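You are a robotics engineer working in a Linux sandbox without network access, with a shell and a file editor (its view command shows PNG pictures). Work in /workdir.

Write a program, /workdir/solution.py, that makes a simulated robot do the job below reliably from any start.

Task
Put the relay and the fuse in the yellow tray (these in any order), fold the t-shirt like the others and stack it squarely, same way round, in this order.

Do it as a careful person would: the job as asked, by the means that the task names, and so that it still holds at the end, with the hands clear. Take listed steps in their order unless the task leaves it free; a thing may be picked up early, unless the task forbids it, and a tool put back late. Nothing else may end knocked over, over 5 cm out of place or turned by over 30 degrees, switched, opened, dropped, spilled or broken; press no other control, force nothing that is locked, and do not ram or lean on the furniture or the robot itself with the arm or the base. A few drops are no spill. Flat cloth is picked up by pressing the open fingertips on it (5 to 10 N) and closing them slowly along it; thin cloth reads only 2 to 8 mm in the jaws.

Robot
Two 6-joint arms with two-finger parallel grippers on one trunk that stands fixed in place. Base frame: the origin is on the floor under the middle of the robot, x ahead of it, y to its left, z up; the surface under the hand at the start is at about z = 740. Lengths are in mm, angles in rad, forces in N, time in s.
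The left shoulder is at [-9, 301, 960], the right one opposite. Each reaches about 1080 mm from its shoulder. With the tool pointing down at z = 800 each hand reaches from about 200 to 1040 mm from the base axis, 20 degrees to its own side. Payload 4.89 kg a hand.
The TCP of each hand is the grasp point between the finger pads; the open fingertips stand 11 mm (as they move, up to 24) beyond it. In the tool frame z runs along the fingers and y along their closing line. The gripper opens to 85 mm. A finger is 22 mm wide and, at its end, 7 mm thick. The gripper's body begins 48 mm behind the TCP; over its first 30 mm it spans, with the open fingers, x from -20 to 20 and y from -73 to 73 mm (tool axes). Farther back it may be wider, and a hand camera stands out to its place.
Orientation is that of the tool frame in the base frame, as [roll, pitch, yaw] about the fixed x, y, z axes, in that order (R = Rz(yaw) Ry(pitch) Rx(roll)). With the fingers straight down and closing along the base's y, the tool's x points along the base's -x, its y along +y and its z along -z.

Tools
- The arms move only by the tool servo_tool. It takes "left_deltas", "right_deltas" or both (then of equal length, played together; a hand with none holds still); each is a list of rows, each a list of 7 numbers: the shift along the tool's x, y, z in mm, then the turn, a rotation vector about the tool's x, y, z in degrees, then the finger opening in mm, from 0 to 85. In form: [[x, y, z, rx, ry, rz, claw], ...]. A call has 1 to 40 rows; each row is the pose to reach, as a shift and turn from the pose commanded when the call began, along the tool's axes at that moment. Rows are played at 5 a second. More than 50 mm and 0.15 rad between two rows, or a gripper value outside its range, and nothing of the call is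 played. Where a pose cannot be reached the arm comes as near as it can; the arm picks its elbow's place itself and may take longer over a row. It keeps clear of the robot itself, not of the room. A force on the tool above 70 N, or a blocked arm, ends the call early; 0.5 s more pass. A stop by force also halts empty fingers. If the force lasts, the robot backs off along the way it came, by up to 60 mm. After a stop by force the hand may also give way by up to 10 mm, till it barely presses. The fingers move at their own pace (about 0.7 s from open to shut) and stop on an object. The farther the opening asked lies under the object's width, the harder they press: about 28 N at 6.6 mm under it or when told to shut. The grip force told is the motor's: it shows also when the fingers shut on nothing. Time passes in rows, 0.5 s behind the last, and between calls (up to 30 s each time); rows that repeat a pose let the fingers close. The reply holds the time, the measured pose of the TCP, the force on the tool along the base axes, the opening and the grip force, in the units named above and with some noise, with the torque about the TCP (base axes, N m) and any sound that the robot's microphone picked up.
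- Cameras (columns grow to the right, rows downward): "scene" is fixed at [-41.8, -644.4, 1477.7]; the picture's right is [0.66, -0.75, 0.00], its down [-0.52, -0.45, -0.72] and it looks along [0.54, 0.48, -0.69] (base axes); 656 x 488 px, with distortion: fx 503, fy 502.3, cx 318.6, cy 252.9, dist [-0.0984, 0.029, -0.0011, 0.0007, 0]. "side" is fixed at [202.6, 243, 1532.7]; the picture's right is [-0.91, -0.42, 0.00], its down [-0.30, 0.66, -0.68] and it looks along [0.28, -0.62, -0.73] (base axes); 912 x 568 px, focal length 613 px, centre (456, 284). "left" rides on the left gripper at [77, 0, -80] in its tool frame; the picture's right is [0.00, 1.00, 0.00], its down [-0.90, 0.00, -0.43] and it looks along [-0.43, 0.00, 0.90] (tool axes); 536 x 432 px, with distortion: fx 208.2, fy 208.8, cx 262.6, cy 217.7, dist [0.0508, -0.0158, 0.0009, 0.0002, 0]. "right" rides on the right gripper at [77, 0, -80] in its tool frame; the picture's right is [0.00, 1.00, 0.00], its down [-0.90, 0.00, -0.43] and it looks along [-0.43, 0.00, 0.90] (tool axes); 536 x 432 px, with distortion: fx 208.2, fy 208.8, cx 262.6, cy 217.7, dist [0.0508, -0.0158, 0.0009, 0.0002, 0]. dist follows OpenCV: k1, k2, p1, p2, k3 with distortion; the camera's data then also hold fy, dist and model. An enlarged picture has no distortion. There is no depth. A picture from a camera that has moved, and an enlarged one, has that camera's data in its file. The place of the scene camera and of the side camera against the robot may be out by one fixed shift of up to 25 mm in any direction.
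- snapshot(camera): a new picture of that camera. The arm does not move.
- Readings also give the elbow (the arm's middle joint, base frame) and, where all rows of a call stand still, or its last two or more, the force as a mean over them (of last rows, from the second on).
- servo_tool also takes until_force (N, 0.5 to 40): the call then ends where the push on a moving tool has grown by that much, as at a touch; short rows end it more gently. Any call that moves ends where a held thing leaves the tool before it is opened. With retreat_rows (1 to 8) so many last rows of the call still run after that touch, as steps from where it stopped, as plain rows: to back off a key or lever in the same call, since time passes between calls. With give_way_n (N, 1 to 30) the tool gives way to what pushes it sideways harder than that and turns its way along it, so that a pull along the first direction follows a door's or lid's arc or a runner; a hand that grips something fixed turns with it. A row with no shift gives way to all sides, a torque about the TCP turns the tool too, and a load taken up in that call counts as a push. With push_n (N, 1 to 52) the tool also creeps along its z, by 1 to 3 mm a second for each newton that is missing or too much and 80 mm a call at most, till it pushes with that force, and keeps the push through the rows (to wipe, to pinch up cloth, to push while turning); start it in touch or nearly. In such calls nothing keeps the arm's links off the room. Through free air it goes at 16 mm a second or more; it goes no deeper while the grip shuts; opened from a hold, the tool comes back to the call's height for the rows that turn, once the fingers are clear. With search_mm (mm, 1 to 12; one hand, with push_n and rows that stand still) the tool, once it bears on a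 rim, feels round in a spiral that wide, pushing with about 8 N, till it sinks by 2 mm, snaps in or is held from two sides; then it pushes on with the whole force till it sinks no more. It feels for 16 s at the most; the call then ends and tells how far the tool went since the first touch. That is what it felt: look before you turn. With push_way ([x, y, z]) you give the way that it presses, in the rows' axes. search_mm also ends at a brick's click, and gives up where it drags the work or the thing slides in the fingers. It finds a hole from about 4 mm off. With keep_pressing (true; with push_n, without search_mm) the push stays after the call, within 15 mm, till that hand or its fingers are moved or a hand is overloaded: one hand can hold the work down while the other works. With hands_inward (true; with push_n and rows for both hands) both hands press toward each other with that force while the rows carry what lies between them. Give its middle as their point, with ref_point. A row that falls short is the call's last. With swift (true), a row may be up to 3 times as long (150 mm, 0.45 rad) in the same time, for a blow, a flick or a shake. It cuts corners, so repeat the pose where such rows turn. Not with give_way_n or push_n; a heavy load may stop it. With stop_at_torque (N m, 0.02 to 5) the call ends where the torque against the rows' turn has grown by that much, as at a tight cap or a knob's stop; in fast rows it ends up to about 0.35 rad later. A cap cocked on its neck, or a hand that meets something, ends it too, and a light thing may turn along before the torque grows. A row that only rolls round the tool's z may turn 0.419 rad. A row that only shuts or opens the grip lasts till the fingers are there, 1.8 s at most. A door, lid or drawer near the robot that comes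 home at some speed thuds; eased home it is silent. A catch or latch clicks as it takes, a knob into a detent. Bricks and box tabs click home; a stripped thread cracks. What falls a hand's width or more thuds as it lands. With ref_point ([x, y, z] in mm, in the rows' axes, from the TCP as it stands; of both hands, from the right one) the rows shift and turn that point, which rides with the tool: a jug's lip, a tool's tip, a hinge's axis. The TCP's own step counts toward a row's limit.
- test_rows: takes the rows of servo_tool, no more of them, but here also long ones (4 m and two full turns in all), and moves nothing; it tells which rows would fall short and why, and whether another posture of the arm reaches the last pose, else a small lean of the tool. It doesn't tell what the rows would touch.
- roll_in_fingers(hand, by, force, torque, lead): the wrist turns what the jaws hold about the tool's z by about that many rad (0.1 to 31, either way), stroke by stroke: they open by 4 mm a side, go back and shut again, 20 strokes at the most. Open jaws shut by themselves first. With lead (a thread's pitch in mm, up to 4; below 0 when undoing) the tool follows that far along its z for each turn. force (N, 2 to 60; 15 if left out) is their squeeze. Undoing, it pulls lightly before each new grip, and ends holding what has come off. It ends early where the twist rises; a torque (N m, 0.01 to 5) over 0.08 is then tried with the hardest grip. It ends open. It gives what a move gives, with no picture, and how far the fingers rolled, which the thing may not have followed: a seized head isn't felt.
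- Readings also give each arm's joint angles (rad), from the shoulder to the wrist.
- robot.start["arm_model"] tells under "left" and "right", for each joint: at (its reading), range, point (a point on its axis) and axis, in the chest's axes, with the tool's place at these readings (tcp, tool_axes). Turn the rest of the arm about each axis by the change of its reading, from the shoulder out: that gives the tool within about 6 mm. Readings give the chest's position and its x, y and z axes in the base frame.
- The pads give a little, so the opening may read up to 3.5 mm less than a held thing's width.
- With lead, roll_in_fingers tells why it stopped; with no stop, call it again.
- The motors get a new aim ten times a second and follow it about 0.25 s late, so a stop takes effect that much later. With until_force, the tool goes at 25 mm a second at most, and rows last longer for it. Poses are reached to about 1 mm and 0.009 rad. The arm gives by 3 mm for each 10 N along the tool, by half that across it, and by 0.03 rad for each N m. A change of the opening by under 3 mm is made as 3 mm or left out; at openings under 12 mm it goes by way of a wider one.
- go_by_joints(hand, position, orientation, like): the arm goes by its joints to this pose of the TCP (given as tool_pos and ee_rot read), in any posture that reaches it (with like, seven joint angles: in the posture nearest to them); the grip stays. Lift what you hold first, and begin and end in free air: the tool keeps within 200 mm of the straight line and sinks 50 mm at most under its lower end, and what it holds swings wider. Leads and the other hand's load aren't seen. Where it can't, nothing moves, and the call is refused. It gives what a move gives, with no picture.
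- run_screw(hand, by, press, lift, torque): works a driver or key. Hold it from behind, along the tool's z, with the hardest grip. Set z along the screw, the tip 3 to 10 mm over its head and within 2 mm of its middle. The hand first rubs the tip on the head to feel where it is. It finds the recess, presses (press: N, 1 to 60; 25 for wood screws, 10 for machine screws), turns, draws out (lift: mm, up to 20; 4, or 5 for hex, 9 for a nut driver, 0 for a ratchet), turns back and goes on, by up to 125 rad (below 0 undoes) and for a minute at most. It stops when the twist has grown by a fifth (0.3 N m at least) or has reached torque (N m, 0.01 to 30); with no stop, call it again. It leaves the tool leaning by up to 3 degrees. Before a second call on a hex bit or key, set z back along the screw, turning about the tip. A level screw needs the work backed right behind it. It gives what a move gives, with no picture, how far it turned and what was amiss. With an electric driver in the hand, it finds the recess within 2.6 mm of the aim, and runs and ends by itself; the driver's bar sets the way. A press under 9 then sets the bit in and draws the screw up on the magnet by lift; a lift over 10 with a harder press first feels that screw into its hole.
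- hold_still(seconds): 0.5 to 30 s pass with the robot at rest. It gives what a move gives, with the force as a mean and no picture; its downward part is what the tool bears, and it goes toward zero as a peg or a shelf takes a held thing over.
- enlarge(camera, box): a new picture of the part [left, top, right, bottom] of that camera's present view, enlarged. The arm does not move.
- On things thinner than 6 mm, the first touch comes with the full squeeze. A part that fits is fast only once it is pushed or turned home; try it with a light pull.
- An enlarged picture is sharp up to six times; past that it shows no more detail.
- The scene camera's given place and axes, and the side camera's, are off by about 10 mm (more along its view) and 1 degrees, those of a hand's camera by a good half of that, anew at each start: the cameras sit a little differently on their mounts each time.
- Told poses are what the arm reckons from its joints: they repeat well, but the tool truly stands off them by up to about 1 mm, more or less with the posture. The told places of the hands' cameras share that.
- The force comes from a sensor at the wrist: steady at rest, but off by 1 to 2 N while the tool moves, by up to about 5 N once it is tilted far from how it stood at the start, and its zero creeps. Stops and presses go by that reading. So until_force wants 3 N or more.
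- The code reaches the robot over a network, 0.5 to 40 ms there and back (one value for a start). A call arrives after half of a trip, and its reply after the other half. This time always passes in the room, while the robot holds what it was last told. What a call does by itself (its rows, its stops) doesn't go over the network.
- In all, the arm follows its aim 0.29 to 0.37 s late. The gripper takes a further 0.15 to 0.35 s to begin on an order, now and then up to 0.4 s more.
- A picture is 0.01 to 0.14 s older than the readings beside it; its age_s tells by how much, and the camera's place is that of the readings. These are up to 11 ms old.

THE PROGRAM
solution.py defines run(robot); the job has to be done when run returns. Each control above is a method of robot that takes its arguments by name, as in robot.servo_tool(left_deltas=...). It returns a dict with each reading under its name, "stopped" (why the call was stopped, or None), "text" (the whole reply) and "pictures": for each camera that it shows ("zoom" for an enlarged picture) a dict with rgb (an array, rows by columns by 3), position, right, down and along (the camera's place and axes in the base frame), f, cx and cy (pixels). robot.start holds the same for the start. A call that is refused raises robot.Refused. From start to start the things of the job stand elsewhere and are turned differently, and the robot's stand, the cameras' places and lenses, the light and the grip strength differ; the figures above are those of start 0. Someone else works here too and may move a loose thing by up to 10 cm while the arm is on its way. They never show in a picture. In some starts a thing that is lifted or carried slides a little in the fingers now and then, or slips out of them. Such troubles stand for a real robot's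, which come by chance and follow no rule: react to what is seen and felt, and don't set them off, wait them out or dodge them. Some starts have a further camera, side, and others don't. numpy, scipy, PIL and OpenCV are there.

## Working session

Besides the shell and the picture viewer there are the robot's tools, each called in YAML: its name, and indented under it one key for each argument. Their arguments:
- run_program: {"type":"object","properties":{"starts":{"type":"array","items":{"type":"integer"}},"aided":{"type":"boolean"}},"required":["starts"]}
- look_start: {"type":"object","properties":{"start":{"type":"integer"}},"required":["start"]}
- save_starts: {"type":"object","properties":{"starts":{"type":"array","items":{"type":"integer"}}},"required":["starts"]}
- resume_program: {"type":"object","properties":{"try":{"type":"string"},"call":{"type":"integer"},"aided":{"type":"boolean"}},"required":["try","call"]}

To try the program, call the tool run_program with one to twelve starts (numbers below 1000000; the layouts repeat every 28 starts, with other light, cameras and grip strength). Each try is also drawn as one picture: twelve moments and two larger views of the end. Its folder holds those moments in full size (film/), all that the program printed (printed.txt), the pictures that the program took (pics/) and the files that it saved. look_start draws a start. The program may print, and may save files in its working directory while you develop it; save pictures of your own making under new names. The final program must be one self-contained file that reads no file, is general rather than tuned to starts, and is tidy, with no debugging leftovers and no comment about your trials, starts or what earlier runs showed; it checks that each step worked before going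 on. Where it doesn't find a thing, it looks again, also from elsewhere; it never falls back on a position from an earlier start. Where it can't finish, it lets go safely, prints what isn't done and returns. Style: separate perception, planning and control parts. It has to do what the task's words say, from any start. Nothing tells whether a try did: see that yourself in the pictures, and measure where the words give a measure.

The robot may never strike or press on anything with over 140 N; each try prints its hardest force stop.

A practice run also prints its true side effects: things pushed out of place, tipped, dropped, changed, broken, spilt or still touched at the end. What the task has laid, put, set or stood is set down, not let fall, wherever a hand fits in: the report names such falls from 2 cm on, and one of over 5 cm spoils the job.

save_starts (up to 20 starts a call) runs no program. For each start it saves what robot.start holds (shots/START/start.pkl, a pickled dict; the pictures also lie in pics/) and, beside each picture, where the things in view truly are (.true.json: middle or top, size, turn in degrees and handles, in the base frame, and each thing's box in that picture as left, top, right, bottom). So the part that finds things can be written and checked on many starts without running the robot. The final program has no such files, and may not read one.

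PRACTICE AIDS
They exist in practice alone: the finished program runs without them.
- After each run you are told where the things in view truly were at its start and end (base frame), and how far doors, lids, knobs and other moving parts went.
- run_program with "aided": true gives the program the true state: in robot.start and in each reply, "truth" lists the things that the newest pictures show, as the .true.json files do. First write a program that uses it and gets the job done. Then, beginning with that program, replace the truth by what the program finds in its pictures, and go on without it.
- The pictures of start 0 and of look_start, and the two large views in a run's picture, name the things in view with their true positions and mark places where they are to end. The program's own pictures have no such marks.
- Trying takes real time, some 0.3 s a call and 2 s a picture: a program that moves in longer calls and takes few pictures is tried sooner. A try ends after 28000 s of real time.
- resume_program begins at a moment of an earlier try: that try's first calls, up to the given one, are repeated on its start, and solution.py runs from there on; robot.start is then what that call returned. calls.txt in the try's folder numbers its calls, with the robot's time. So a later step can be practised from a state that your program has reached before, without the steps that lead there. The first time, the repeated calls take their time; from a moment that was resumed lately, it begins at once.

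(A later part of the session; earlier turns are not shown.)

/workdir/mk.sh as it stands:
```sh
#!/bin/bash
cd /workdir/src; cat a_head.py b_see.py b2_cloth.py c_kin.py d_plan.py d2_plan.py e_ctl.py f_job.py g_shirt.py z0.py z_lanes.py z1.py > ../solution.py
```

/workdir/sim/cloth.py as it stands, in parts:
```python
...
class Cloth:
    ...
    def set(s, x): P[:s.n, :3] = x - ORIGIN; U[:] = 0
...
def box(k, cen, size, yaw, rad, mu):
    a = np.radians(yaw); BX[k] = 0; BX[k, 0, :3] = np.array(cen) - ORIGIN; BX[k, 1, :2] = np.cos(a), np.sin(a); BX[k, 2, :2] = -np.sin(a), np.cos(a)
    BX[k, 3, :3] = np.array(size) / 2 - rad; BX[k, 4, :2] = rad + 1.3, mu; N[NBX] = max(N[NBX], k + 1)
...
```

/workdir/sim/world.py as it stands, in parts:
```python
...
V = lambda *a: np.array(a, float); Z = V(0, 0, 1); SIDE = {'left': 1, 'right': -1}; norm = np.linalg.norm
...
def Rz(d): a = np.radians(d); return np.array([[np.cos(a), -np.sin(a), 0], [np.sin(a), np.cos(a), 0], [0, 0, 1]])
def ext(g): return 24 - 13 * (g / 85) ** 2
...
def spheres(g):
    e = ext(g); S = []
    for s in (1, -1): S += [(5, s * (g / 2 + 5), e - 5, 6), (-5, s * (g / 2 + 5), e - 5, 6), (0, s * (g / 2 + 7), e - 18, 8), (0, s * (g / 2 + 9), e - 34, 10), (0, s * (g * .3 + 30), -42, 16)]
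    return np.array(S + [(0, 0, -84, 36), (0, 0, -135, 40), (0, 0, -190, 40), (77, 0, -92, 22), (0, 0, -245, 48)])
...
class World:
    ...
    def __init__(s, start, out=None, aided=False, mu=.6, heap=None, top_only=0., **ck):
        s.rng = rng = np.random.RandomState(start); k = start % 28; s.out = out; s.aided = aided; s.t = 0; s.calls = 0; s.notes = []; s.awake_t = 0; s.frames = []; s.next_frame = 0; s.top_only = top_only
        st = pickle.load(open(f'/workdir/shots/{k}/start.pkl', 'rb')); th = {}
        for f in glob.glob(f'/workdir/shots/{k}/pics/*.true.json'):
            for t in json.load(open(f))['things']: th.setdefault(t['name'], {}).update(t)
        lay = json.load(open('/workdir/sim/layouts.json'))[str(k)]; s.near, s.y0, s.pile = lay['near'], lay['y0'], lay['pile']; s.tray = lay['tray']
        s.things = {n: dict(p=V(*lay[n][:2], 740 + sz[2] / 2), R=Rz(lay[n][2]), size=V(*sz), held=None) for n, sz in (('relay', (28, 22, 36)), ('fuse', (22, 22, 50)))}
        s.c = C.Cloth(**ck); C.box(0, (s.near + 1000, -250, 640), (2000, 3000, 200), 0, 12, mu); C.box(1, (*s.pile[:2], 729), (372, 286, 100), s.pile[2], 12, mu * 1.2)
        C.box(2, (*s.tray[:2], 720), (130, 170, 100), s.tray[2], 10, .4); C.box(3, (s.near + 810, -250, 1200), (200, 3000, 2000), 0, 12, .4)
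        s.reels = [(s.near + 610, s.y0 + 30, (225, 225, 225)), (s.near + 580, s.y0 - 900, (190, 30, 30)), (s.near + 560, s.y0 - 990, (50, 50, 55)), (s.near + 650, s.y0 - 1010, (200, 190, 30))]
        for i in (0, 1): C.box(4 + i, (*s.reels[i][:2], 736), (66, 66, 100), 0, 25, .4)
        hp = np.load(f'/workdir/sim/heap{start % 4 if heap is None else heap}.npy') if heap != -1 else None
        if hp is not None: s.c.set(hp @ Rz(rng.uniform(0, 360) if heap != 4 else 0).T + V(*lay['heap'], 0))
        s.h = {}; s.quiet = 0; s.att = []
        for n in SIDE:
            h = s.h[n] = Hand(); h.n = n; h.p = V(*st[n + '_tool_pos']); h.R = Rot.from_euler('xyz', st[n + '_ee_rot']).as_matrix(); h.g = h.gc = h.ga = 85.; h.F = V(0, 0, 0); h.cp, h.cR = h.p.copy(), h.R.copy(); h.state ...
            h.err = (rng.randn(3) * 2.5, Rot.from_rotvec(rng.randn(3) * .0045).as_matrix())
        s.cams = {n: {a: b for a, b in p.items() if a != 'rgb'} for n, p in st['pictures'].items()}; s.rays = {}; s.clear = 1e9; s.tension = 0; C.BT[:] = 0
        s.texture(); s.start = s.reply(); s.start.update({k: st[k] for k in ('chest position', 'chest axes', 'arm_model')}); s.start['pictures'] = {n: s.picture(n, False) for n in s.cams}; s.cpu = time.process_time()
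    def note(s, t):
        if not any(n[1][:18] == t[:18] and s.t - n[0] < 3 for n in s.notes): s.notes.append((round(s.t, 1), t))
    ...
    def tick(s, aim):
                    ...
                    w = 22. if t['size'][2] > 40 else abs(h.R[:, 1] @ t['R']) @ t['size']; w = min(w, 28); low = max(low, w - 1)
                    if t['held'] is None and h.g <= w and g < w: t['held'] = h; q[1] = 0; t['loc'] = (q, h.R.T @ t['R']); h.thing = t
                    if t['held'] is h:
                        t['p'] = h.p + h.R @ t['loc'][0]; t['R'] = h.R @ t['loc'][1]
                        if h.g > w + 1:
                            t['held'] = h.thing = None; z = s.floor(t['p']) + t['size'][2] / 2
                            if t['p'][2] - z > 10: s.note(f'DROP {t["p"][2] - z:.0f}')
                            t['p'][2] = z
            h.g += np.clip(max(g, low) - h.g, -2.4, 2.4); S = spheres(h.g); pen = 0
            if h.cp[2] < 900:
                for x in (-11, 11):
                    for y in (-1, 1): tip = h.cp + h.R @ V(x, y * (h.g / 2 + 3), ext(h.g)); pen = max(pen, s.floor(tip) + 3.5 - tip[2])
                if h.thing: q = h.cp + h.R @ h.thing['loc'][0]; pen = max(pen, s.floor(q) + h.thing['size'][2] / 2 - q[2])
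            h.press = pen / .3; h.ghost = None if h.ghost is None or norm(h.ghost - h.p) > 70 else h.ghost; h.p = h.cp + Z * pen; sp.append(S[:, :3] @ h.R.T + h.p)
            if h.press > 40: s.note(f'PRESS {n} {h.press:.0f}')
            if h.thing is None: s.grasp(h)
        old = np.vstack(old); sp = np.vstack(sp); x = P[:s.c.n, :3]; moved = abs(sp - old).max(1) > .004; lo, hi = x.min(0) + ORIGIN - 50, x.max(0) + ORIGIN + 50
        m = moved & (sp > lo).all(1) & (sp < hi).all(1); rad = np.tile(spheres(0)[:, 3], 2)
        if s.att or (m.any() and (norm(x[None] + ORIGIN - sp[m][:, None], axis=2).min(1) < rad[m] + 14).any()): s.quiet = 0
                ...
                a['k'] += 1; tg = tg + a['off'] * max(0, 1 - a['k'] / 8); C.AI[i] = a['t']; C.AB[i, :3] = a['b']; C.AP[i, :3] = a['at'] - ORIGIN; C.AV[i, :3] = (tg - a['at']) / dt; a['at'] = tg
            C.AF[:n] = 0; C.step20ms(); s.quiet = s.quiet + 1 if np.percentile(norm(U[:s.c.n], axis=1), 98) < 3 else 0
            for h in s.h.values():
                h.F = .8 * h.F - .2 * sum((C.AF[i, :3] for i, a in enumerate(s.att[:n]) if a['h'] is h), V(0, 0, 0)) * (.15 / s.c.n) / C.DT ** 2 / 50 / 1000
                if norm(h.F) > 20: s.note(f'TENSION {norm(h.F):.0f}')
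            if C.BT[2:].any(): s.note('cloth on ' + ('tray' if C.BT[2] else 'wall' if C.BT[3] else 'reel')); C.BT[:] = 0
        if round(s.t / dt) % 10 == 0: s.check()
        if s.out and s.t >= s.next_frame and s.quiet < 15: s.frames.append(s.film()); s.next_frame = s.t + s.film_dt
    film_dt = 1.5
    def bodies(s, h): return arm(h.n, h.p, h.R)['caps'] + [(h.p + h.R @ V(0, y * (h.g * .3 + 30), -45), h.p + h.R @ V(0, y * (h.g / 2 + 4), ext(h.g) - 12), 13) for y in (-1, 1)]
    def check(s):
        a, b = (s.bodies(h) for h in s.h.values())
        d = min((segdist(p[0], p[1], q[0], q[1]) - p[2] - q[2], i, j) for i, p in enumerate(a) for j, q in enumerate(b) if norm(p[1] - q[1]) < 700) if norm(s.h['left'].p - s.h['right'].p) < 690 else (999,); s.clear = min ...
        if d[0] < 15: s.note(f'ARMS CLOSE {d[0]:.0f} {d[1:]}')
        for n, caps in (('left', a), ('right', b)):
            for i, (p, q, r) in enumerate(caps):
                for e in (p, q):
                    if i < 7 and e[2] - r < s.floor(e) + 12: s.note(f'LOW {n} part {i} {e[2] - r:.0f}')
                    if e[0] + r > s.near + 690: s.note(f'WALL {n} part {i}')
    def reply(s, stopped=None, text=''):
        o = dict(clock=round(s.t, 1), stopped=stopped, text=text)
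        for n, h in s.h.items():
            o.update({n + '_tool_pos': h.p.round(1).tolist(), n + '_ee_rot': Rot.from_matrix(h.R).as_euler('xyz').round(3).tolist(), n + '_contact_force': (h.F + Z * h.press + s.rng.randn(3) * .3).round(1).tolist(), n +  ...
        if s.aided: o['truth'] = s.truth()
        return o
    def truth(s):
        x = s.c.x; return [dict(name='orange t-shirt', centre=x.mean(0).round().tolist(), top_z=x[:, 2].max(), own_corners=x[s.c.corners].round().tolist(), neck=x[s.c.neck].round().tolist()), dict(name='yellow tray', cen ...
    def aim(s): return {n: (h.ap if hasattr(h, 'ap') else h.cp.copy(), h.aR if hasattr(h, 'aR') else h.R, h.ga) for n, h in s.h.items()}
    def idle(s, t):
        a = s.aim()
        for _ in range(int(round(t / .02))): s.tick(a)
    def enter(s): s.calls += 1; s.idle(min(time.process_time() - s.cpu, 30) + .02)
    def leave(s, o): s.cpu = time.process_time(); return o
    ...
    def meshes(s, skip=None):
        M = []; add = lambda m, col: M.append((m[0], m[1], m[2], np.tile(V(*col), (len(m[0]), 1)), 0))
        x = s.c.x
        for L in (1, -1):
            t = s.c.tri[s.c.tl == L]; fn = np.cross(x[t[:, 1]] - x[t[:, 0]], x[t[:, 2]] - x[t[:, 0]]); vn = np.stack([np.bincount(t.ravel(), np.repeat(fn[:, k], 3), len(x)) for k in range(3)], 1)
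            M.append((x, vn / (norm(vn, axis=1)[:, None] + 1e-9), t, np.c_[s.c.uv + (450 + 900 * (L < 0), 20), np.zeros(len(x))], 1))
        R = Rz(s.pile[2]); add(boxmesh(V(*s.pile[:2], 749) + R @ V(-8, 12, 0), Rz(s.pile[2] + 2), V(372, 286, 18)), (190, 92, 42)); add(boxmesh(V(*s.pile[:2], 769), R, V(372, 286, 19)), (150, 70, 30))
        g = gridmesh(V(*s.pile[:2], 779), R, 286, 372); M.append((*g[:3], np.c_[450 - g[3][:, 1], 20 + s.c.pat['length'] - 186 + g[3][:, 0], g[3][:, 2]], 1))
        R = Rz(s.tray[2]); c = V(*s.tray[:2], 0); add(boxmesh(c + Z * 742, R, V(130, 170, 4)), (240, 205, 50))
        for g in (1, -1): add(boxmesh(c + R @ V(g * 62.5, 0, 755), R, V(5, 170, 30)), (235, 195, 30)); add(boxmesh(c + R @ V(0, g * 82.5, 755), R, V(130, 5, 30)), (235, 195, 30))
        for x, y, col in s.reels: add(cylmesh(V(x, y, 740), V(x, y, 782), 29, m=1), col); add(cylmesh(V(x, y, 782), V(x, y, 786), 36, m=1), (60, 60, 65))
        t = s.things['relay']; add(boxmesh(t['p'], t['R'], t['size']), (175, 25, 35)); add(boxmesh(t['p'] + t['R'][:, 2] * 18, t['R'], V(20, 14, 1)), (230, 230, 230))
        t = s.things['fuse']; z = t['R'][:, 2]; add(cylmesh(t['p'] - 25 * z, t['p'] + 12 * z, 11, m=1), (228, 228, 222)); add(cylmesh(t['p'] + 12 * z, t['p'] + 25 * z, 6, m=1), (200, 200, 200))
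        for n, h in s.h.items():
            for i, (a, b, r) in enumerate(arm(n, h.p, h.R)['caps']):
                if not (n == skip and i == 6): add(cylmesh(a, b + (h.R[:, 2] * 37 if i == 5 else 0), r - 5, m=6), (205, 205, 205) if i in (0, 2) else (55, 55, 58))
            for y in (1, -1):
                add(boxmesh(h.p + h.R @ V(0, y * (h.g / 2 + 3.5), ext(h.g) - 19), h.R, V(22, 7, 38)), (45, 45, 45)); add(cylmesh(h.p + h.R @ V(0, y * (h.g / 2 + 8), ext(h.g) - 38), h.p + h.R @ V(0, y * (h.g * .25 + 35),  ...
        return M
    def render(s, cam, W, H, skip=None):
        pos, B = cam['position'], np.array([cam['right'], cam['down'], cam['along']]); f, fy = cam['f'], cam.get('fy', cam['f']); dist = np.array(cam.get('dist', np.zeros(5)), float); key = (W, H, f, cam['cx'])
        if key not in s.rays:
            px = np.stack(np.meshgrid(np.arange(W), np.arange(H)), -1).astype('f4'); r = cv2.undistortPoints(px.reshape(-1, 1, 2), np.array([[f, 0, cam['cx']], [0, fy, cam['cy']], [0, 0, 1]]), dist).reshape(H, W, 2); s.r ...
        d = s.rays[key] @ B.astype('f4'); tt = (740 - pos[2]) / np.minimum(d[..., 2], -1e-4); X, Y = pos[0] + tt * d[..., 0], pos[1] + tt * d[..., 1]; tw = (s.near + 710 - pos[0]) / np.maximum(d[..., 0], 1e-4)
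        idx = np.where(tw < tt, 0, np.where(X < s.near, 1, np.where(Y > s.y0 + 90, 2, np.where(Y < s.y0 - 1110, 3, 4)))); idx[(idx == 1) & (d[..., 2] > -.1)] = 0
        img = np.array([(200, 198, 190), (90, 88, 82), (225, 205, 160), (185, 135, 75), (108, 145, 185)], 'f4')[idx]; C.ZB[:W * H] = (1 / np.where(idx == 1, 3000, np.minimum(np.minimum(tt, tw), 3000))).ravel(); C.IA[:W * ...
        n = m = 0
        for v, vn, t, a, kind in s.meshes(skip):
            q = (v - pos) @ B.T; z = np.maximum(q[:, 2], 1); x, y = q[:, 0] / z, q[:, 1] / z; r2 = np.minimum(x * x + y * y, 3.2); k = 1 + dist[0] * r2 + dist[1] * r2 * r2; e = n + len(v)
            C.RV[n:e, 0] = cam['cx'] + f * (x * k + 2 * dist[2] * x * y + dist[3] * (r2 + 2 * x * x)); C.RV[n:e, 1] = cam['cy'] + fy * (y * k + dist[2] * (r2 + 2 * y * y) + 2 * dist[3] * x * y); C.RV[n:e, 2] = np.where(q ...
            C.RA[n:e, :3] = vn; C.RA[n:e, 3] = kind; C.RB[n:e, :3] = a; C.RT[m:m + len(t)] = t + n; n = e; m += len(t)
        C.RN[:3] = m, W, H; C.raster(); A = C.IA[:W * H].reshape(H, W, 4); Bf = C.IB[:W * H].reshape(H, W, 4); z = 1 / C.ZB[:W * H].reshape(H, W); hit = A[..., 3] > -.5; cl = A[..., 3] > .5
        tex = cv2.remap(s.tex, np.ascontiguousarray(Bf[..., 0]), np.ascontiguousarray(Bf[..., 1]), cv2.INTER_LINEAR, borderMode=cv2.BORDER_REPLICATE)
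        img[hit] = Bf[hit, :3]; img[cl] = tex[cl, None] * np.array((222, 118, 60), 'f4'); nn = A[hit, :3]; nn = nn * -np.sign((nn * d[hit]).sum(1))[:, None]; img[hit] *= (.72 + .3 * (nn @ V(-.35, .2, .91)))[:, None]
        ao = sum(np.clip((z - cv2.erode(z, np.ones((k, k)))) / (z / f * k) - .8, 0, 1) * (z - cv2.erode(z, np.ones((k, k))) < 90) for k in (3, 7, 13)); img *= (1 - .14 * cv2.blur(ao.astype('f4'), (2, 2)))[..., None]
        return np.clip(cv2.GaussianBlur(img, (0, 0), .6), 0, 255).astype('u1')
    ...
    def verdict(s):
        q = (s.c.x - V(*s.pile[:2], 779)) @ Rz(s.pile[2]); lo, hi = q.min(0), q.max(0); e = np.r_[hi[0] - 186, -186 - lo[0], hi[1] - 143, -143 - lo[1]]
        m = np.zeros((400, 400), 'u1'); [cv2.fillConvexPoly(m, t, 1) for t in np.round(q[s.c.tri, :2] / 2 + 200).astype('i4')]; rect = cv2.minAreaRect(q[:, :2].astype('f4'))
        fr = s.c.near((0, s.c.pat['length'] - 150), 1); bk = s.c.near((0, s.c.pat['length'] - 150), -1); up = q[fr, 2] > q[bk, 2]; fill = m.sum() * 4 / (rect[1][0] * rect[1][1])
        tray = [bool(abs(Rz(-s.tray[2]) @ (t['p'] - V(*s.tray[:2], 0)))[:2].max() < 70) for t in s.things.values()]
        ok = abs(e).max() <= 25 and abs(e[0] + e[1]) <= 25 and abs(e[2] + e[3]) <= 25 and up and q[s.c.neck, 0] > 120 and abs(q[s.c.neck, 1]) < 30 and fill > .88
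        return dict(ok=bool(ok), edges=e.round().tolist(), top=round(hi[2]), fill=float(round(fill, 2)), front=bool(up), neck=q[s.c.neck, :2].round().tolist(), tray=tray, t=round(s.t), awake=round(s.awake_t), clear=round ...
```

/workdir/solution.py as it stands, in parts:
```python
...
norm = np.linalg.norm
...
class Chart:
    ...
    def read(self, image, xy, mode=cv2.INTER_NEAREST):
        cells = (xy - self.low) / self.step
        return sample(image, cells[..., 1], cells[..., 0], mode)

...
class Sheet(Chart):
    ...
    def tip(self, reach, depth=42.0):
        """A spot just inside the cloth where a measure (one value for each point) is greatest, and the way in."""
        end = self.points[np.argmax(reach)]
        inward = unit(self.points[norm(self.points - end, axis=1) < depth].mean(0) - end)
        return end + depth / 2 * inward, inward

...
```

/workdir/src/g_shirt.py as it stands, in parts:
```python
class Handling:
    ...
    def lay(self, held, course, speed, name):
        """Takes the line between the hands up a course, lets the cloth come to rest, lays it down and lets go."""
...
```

```bash
cd /workdir; python3 - <<'EOF'
p='sim/world.py'; s=open(p).read()
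s=s.replace("""            h.g += np.clip(max(g, low) - h.g, -2.4, 2.4); S = spheres(h.g); pen = 0
""","""            h.g += np.clip(max(g, low) - h.g, -2.4, 2.4); S = spheres(h.g); pen = 0
            if h.p[2] < 775: s.push(h)
""")
s=s.replace("""    film_dt = 1.5
""","""    film_dt = 1.5
    def push(s, h):
        p0 = list(s.pile)
        for _ in range(3):
            for x in (-11, 11):
                for y in (-1, 1):
                    R = Rz(s.pile[2]); tip = h.cp + h.R @ V(x, y * (h.g / 2 + 3), ext(h.g)); q = (R.T @ (tip - V(*s.pile[:2], 0)))[:2]; d = V(187, 144) - abs(q)
                    if d.min() > 0 and tip[2] < 772:
                        k = np.argmin(d); n = np.zeros(2); n[k] = -np.sign(q[k]); e = q[0] * n[1] - q[1] * n[0]; lam = d[k] / (1 + e * e / 140 ** 2)
                        s.pile = [*(V(*s.pile[:2]) + R[:2, :2] @ n * lam), s.pile[2] + np.degrees(lam * e / 140 ** 2)]
        if p0 != list(s.pile):
            C.box(1, (*s.pile[:2], 729), (372, 286, 100), s.pile[2], 12, .72); x = s.c.x
            if norm(x.mean(0)[:2] - p0[:2]) < 110: s.c.set((x - V(*p0[:2], 0)) @ Rz(s.pile[2] - p0[2]).T + V(*s.pile[:2], 0))
            elif (abs((x - V(*s.pile[:2], 0)) @ Rz(s.pile[2]))[:, :2] < (186, 143)).all(1).any(): s.note('pile hits cloth')
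            for r in s.reels:
                if norm(np.maximum(abs(Rz(-s.pile[2]) @ V(r[0] - s.pile[0], r[1] - s.pile[1], 0))[:2] - (186, 143), 0)) < 36: s.note('PILE HITS REEL')
""")
s=s.replace("s.tray = lay['tray']","s.tray = lay['tray']; s.home = list(s.pile)")
s=s.replace("return dict(ok=bool(ok),","return dict(ok=bool(ok), home=(V(*s.pile) - s.home).round().tolist(),")
s=s.replace("s.reels = [(s.near + 610, s.y0 + 30, (225, 225, 225)), (s.near + 580, s.y0 - 900, (190, 30, 30)), (s.near + 560, s.y0 - 990, (50, 50, 55)), (s.near + 650, s.y0 - 1010, (200, 190, 30))]","s.reels = [(s.near + 610, s.y0 + 30, (225, 225, 225)), (s.near + 640, s.y0 - 900, (190, 30, 30)), (s.near + 560, s.y0 - 965, (50, 50, 55)), (s.near + 650, s.y0 - 1030, (200, 190, 30))]")
s=s.replace("(185, 135, 75)","(165, 131, 92)").replace("(222, 118, 60)","(215, 117, 54)").replace("(190, 92, 42)","(190, 100, 46)")
open(p,'w').write(s)
EOF
./mk.sh; time python3 sim/run.py solution.py 16,22 aided=1 Lg=20 film=2 init=flat; cat /tmp/s/16/log.txt | cut -c1-260
```

```text
16: {ok: False, home: [1.0, 2.0, 1.0], edges: [-136.0, 48.0, 675.0, -393.0], top: 42, fill: 0.09, front: True, neck: [-189.0, 296.0], tray: [True, True], t: 295, awake: 291, clear: 71} real 137 [(28.8, cloth on tray), (191.1, cloth on wall), (280.9, SHORT left too far [ 421. -444.  767.])] 
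22: {ok: False, home: [-1.0, 6.0, 1.0], edges: [222.0, -50.0, 597.0, -524.0], top: 37, fill: 0.0, front: True, neck: [156.0, 407.0], tray: [True, True], t: 111, awake: 48, clear: 40} real 34 [] 
layout 16 {}
home Patch(centre=array([ 648.3, -674. ]), angle=np.float64(5.8184221256597795), length=372.0, width=286.0)
[#13 t=7.6 real=5] push [13  8] -> Patch(centre=([ 660.6, -793.5]), angle=(5.8825207561311), length=372.0, width=286.0) |
[#17 t=16.2 real=8] pile Patch(centre=([ 660.5, -791.1]), angle=(6.318473156396152), length=372.0, width=286.0) |
[#21 t=20.5 real=11] collar 0.83 Patch(centre=([ 611.4, -547. ]), angle=(89.71206990095061), length=0, width=0) |
      ~ 847,112,741 374,112,731 980,-377,742 375,-377,586 609,-526,741 top 745
   face True 0.1747 [611.4215009954253, -546.9717688360282, 89.71206990095061]
[#22 t=20.5 real=11] side 560 |
      ~ 847,112,741 374,112,731 980,-377,742 377,-377,586 609,-526,741 top 745
[#22 t=20.5 real=11] tip |
      ~ 847,112,741 374,112,731 980,-377,742 377,-377,586 609,-526,741 top 745
[#25 t=25.6 real=12] down | R 402 94 760 134 -0 0 F1,-0,9 g50.0
[#26 t=27.9 real=13] shut | R 383 77 765 134 -0 0 F1,0,7 g4.0
[#27 t=30.5 real=14] hung | R 570 -18 1550 134 41 20 F-0,0,-2 g4.0
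      ~ 616,73,1106 605,10,1546 654,-91,771 636,47,1027 490,85,895 top 1547
[#29 t=33.2 real=15] end | R 570 -348 1100 134 0 25 F0,0,-1 g4.0
      ~ 606,-156,779 586,-321,1105 532,-145,741 641,-129,765 554,25,794 top 1105
[#31 t=36.3 real=16] down | L 564 -14 762 -83 0 -0 F0,-0,5 g50.0 R 570 -348 1100 134 0 25 F0,-0,-0 g4.0
[#32 t=38.6 real=17] shut | L 588 -11 767 -83 0 -0 F-0,0,2 g12.0 R 570 -348 1100 134 0 25 F-0,0,-1 g4.0
[#35 t=44.2 real=19] hung | L 495 -343 1550 -83 56 -70 F-0,0,-1 g12.0
      ~ 536,-281,975 532,-414,953 530,-311,1338 542,-334,1232 511,-356,1518 top 1558
[#37 t=46.9 real=21] end | L 495 -13 1180 -83 0 -25 F0,-0,-0 g12.0
      ~ 482,-64,741 545,-197,741 488,29,951 504,14,850 484,4,1147 top 1181
[#39 t=50.0 real=22] down | L 495 -13 1180 -83 0 -25 F0,0,-1 g12.0 R 534 -210 762 106 -0 0 F-0,-0,4 g50.0
[#40 t=52.3 real=23] shut | L 495 -13 1180 -83 0 -25 F-0,0,-1 g12.0 R 510 -217 767 106 -0 0 F-0,0,2 g8.0
   stop 42 force
[#42 t=58.4 real=25] stretched | L 975 102 1255 -83 56 -14 F1,-5,-1 g12.0 R 975 -544 1255 95 39 -9 F0,5,-1 g8.0
      ~ 1064,-338,986 990,-522,1222 999,-9,1037 1017,-181,1042 989,126,1229 top 1295
[#43 t=61.7 real=26] draped | L 445 102 775 -83 0 0 F0,-5,0 g12.0 R 445 -544 775 95 0 0 F0,5,0 g8.0
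      ~ 698,-321,801 467,-512,775 641,18,741 622,-180,753 438,133,754 top 817
[#47 t=65.6 real=28] collar 0.46 Patch(centre=([ 425.2, -535.1]), angle=(99.92938954117528), length=0, width=0) |
      ~ 708,-319,795 479,-460,773 640,20,741 623,-182,747 436,102,771 top 818
[#47 t=65.6 real=28] tip |
      ~ 708,-319,795 479,-460,773 640,20,741 623,-182,747 436,102,771 top 818
[#49 t=69.3 real=30] down | R 469 121 762 93 -0 0 F-0,0,5 g50.0
[#50 t=71.7 real=31] shut | R 444 120 767 93 -0 0 F-0,-0,4 g0.0
[#53 t=75.2 real=33] down | R 469 111 762 93 -0 0 F-0,0,6 g50.0
[#54 t=77.1 real=33] shut | R 469 111 767 93 -0 0 F-0,-0,3 g10.0
[#55 t=79.7 real=34] hung | R 570 -18 1550 93 41 20 F-0,-0,-1 g10.0
      ~ 647,-138,993 529,-58,934 651,-140,1361 630,-138,1195 530,-10,1516 top 1569
[#57 t=82.4 real=35] end | R 570 -348 1100 93 0 25 F-0,0,-1 g10.0
      ~ 578,-153,743 477,-61,748 627,-387,879 586,-310,741 537,-358,1090 top 1120
[#59 t=85.5 real=37] down | L 449 -71 762 -57 0 -0 F-0,-0,6 g50.0 R 570 -348 1100 93 0 25 F-0,-0,-0 g10.0
[#60 t=87.8 real=38] shut | L 470 -57 767 -57 0 -0 F-1,-0,2 g20.0 R 570 -348 1100 93 0 25 F0,-0,-1 g10.0
[#63 t=93.4 real=40] hung | L 495 -343 1550 -57 56 -70 F-0,-0,-2 g20.0
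      ~ 517,-227,1333 517,-359,1539 624,-317,1063 483,-245,1190 409,-271,1049 top 1568
[#65 t=96.1 real=41] end | L 495 -13 1180 -57 0 -25 F-0,0,-1 g20.0
      ~ 452,91,934 502,-16,1148 578,-119,749 409,48,795 356,-180,736 top 1198
[#67 t=99.4 real=43] down | L 495 -13 1180 -57 0 -25 F-1,-0,-1 g20.0 R 401 -178 762 48 0 0 F-0,-0,6 g50.0
[#68 t=101.7 real=44] shut | L 495 -13 1180 -57 0 -25 F-0,-0,-1 g20.0 R 382 -162 767 48 0 0 F-0,-0,4 g12.0
   stop 70 force
[#70 t=107.5 real=46] stretched | L 975 92 1255 -57 56 -14 F0,-6,-1 g20.0 R 975 -534 1255 48 39 -9 F0,5,-1 g12.0
      ~ 978,-77,1050 1003,99,1242 1027,-423,1090 989,-229,1022 1006,-513,1219 top 1292
[#71 t=110.8 real=47] draped | L 445 92 775 -57 0 0 F-0,-4,-0 g20.0 R 445 -534 775 48 0 0 F1,6,2 g12.0
      ~ 629,-63,746 449,104,747 609,-426,758 669,-241,743 478,-514,748 top 809
[#75 t=114.5 real=49] collar 0.47 Patch(centre=([ 606.7, -343.7]), angle=(149.63362778197052), length=0, width=0) |
      ~ 623,-55,744 434,61,744 594,-412,763 668,-244,741 454,-446,774 top 808
[#75 t=114.5 real=49] tip |
      ~ 623,-55,744 434,61,744 594,-412,763 668,-244,741 454,-446,774 top 808
[#77 t=118.0 real=51] down | R 422 -487 762 83 0 4 F0,0,5 g50.0
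[#78 t=120.4 real=52] shut | R 398 -483 767 83 0 4 F-0,0,3 g4.0
[#79 t=123.3 real=53] hung | R 570 -18 1550 83 41 20 F-0,0,-2 g4.0
      ~ 559,28,955 678,189,967 478,-77,1312 472,-46,1136 547,20,1464 top 1558
[#81 t=126.0 real=54] end | R 570 -348 1100 83 0 25 F0,-0,-1 g4.0
      ~ 555,-52,781 710,58,768 513,-367,838 493,-241,741 566,-301,1017 top 1110
[#83 t=129.1 real=55] down | L 705 61 762 -90 -0 -0 F0,-1,5 g50.0 R 570 -348 1100 83 0 25 F0,-0,0 g4.0
[#84 t=131.4 real=56] shut | L 730 61 767 -90 -0 -0 F-0,1,3 g8.0 R 570 -348 1100 83 0 25 F0,0,-1 g4.0
[#87 t=137.0 real=59] hung | L 495 -343 1550 -90 56 -70 F0,-0,-1 g8.0
      ~ 622,-272,1346 496,-368,1537 521,-326,963 412,-298,1098 436,-427,965 top 1561
[#89 t=139.7 real=60] end | L 495 -13 1180 -90 0 -25 F-0,0,-1 g8.0
      ~ 511,135,957 475,-12,1157 462,-87,749 416,-9,741 484,-226,748 top 1187
[#91 t=142.9 real=61] down | L 495 -13 1180 -90 0 -25 F-0,0,-1 g8.0 R 489 -285 762 72 0 0 F0,0,5 g50.0
[#92 t=145.2 real=62] shut | L 495 -13 1180 -90 0 -25 F-0,1,-1 g8.0 R 466 -277 767 72 0 0 F1,-0,2 g20.0
[#94 t=151.0 real=64] stretched | L 975 104 1255 -90 56 -14 F0,-1,-1 g8.0 R 975 -546 1255 72 39 -9 F0,2,-0 g20.0
      ~ 984,-45,1007 981,77,1242 969,-454,1078 975,-267,970 947,-490,1209 top 1272
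[#95 t=154.4 real=66] draped | L 445 104 775 -90 0 0 F0,-2,-0 g8.0 R 445 -546 775 72 0 0 F0,1,-0 g20.0
      ~ 640,-43,749 443,79,763 607,-454,755 703,-267,742 435,-482,741 top 801
[#99 t=158.2 real=68] collar 0.47 Patch(centre=([527.8,  85.4]), angle=(-125.05385248771148), length=0, width=0) |
      ~ 641,-42,749 439,68,764 608,-450,751 704,-266,741 437,-473,741 top 799
[#99 t=158.2 real=68] tip |
      ~ 641,-42,749 439,68,764 608,-450,751 704,-266,741 437,-473,741 top 799
[#101 t=161.5 real=69] down | R 437 -526 762 48 0 0 F0,-0,4 g50.0
[#102 t=163.8 real=70] shut | R 418 -510 767 48 0 0 F-0,-0,2 g12.0
[#103 t=166.8 real=72] hung | R 570 -18 1550 48 41 20 F-0,-0,-2 g12.0
      ~ 664,10,994 529,196,968 628,-96,1347 664,-108,1181 569,-12,1483 top 1558
[#105 t=169.5 real=73] end | R 570 -348 1100 48 0 25 F0,0,-1 g12.0
      ~ 607,-118,755 488,61,767 604,-391,872 600,-329,741 555,-335,1027 top 1110
[#107 t=172.4 real=74] down | L 476 66 762 -68 0 -0 F-0,0,5 g50.0 R 570 -348 1100 48 0 25 F-0,-0,-1 g12.0
[#108 t=174.7 real=75] shut | L 499 75 767 -68 0 -0 F-0,-1,1 g18.0 R 570 -348 1100 48 0 25 F0,0,-0 g12.0
[#111 t=180.3 real=77] hung | L 495 -343 1550 -68 56 -70 F0,-1,-1 g18.0
      ~ 604,-269,1368 501,-341,1565 545,-372,1007 518,-288,1129 401,-346,1034 top 1577
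[#113 t=183.0 real=79] end | L 495 -13 1180 -68 0 -25 F-0,-0,-1 g18.0
      ~ 592,47,968 509,-22,1181 506,-117,744 497,3,741 374,-139,730 top 1201
[#115 t=186.3 real=80] down | L 495 -13 1180 -68 0 -25 F-0,-0,-1 g18.0 R 398 -170 762 59 0 0 F0,0,4 g50.0
[#116 t=188.6 real=81] shut | L 495 -13 1180 -68 0 -25 F0,0,-0 g18.0 R 376 -157 767 59 0 0 F-0,0,1 g16.0
   stop 118 force
[#118 t=193.8 real=83] stretched | L 975 80 1255 -68 56 -14 F0,-5,-1 g18.0 R 975 -522 1255 59 39 -9 F-0,5,-1 g16.0
      ~ 1014,-124,1090 984,74,1267 1030,-438,1156 1001,-335,1064 973,-518,1180 top 1282
[#119 t=197.0 real=85] draped | L 445 80 775 -68 0 0 F0,-5,-0 g18.0 R 445 -522 775 59 0 0 F1,5,4 g16.0
      ~ 600,-115,741 460,73,773 554,-442,744 636,-329,743 427,-515,741 top 825
[#123 t=200.6 real=87] collar 0.51 Patch(centre=([ 599.5, -395.4]), angle=(145.6052994359021), length=0, width=0) |
      ~ 604,-118,748 427,37,775 552,-445,742 646,-317,741 420,-507,750 top 823
   face False 0.0548 [599.4721417227524, -395.43328460286057, 145.6052994359021]
[#124 t=200.6 real=87] side 406 |
      ~ 604,-118,748 427,37,775 552,-445,742 646,-317,741 420,-507,750 top 823
[#124 t=200.6 real=87] tip |
      ~ 604,-118,748 427,37,775 552,-445,742 646,-317,741 420,-507,750 top 823
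[#127 t=205.3 real=89] down | R 422 49 760 121 -0 0 F-0,0,10 g50.0
[#128 t=207.6 real=90] shut | R 401 36 765 121 -0 0 F0,-0,7 g8.0
[#129 t=210.2 real=91] hung | R 570 -18 1550 121 41 20 F-0,-0,-2 g8.0
      ~ 693,-50,1268 579,-28,1524 576,-164,959 643,-84,1059 562,-29,953 top 1560
[#131 t=212.9 real=92] end | R 570 -348 1100 121 0 25 F-0,-0,0 g8.0
      ~ 651,-300,852 571,-357,1074 582,-193,777 653,-255,771 477,-81,780 top 1110
[#133 t=216.0 real=94] down | L 463 -91 762 -71 0 -0 F-0,-0,6 g50.0 R 570 -348 1100 121 0 25 F-0,0,-1 g8.0
[#134 t=218.3 real=95] shut | L 487 -82 767 -71 0 -0 F0,0,1 g20.0 R 570 -348 1100 121 0 25 F-0,-0,0 g8.0
[#137 t=223.9 real=98] hung | L 495 -343 1550 -71 56 -70 F1,-0,-1 g20.0
      ~ 580,-396,1111 380,-431,1022 572,-380,1409 633,-308,1295 493,-328,1555 top 1580
[#139 t=226.6 real=99] end | L 495 -13 1180 -71 0 -25 F-0,-0,-1 g20.0
      ~ 503,-97,746 323,-105,668 539,-60,1011 607,-6,892 505,-8,1192 top 1205
[#141 t=228.0 real=100] end | L 495 57 1115 -71 0 -25 F0,0,-1 g20.0
      ~ 486,-100,763 343,-64,626 533,7,948 592,57,822 505,62,1127 top 1140
[#144 t=232.0 real=101] down | L 495 57 1115 -71 0 -25 F-1,-0,-0 g20.0 R 397 -85 760 63 0 0 F0,-0,9 g50.0
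[#145 t=234.3 real=102] shut | L 495 57 1115 -71 0 -25 F-1,0,-1 g20.0 R 374 -74 765 63 0 0 F-0,-0,0 g4.0
   stop 147 force
[#147 t=239.9 real=105] stretched | L 975 88 1255 -71 56 -14 F0,-6,-1 g20.0 R 975 -530 1255 63 39 -9 F-0,6,-0 g4.0
      ~ 1041,-451,1218 923,-462,1093 1058,-95,1229 1044,-205,1125 970,93,1269 top 1294
[#148 t=243.2 real=107] draped | L 445 88 775 -71 0 0 F0,-5,-0 g20.0 R 445 -530 775 63 0 0 F0,5,0 g4.0
      ~ 508,-437,816 496,-463,753 547,-96,788 600,-219,741 455,90,788 top 826
[#152 t=246.9 real=109] collar 0.51 Patch(centre=([ 572.7, -104.5]), angle=(-162.86401284625845), length=0, width=0) |
      ~ 536,-437,794 507,-451,748 545,-103,789 600,-224,741 438,70,779 top 825
   face True 0.0072 [572.7331671020588, -104.51070016499699, -162.86401284625845]
[#153 t=246.9 real=109] tip |
      ~ 536,-437,794 507,-450,748 545,-103,789 600,-224,741 438,70,779 top 825
[#155 t=250.6 real=111] down | R 434 94 762 96 -0 0 F-0,-1,5 g50.0
[#156 t=253.0 real=112] shut | R 409 92 767 96 -0 0 F0,-0,2 g12.0
[#157 t=255.5 real=113] hung | R 570 -18 1550 96 41 20 F-0,0,-1 g12.0
      ~ 619,-113,992 619,-57,961 624,-127,1328 701,-134,1204 560,-31,1506 top 1569
[#159 t=258.2 real=115] end | R 570 -348 1180 96 0 25 F0,-0,-1 g12.0
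      ~ 533,-225,743 492,-206,771 630,-382,944 661,-325,815 551,-376,1140 top 1203
[#161 t=259.6 real=116] end | R 570 -418 1115 96 0 25 F-0,-0,-1 g12.0
      ~ 531,-229,741 493,-212,777 633,-452,881 665,-388,755 551,-446,1075 top 1138
[#163 t=262.9 real=117] down | L 465 -235 762 -55 0 -0 F0,-1,6 g50.0 R 570 -418 1115 96 0 25 F-0,-0,-1 g12.0
[#164 t=265.2 real=119] shut | L 486 -221 767 -55 0 -0 F1,1,6 g40.0 R 570 -418 1115 96 0 25 F-1,0,-0 g12.0
   stop 166 force
[#166 t=270.0 real=121] stretched | L 975 75 1255 -55 56 -14 F-0,-6,-1 g40.0 R 975 -517 1255 95 39 -9 F-0,6,-0 g12.0
      ~ 1032,69,1255 1000,71,1240 1011,-296,1141 1043,-219,1052 965,-465,1253 top 1304
[#167 t=273.1 real=123] draped | L 445 75 775 -55 0 0 F0,-5,1 g40.0 R 445 -517 775 95 0 0 F-0,6,-0 g12.0
      ~ 502,67,754 457,79,759 564,-303,749 645,-202,743 434,-465,741 top 822
[#171 t=277.0 real=125] collar 0.44 Patch(centre=([ 586. , -268.8]), angle=(151.65526044538797), length=0, width=0) |
      ~ 511,104,770 486,105,765 563,-258,741 643,-145,745 426,-397,741 top 818
[#171 t=277.0 real=125] tip |
      ~ 511,104,770 486,105,765 563,-258,741 643,-145,745 426,-397,741 top 818
[#173 t=280.9 real=127] down | L 401 -430 763 -126 -5 -6 F-0,-0,5 g50.0
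   short 174 left hand out of reach: too far
[#174 t=282.4 real=128] TROUBLE a move was cut short: out of reach | L 418 -442 769 -126 -5 -6 F-0,0,5 g8.3
      ~ 511,99,773 490,103,765 565,-256,741 643,-144,745 433,-397,741 top 821
nward, 50, among=among)
           ~~~~~~~~~~~~~~^^^^^^^^^^^^^^^^^^^^^^^^^^^^^^^^^^^^^^^^^^^^^^^^^^^^^^
  File "/tmp/prog7335.py", line 1371, in pinch_one
    self.pinch({hand: self.lane.pinch(hand, xy, closing, gap)}, {hand: toward}, thickness)
    ~~~~~~~~~~^^^^^^^^^^^^^^^^^^^^^^^^^^^^^^^^^^^^^^^^^^^^^^^^^^^^^^^^^^^^^^^^^^^^^^^^^^^^
  File "/tmp/prog7335.py", line 1353, in pinch
    self.shut(towards, V.get('slow', False))
    ~~~~~~~~~^^^^^^^^^^^^^^^^^^^^^^^^^^^^^^^
  File "/tmp/prog7335.py", line 1743, in shut2
    def shut2(s, *a, **k): note('down'); _shut(s, *a, **k); note('shut')
                                         ~~~~~^^^^^^^^^^^^
  File "/tmp/prog7335.py", line 1346, in shut
    self.hands.run(rows)
    ~~~~~~~~~~~~~~^^^^^^
  File "/tmp/prog7335.py", line 982, in run
    raise Trouble('a move was cut short: %s' % why)
<run_path>.Trouble: a move was cut short: out of reach

SHIRT the shirt is not folded and stacked
[#177 t=286.9 real=131] push [15  8] -> Patch(centre=([ 647.2, -671.6]), angle=(6.33070912074659), length=372.0, width=286.0) |
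[#181 t=295.0 real=136] pile Patch(centre=([ 649.8, -671.5]), angle=(6.551405512648486), length=372.0, width=286.0) |
[#181 t=295.0 real=136] done |
real	2m17.233s
user	2m47.567s
sys	0m2.333s
```

```bash
cd /workdir && ls && wc -l src/*.py && cat mk.sh
```

```text
dev
mk.sh
pics
runs
shots
sim
solution.py
src
src_v1
src_v2
start0
view
    55 src/a_head.py
   123 src/b2_cloth.py
   272 src/b_see.py
   161 src/c_kin.py
   170 src/d2_plan.py
   135 src/d_plan.py
   111 src/e_ctl.py
   275 src/f_job.py
   377 src/g_shirt.py
   179 src/x5.py
   201 src/x6.py
    34 src/y1.py
     2 src/z0.py
   103 src/z1.py
    35 src/z2.py
     1 src/z_lanes.py
  2234 total
#!/bin/bash
cd /workdir/src; cat a_head.py b_see.py b2_cloth.py c_kin.py d_plan.py d2_plan.py e_ctl.py f_job.py g_shirt.py z0.py z_lanes.py z1.py > ../solution.py
```

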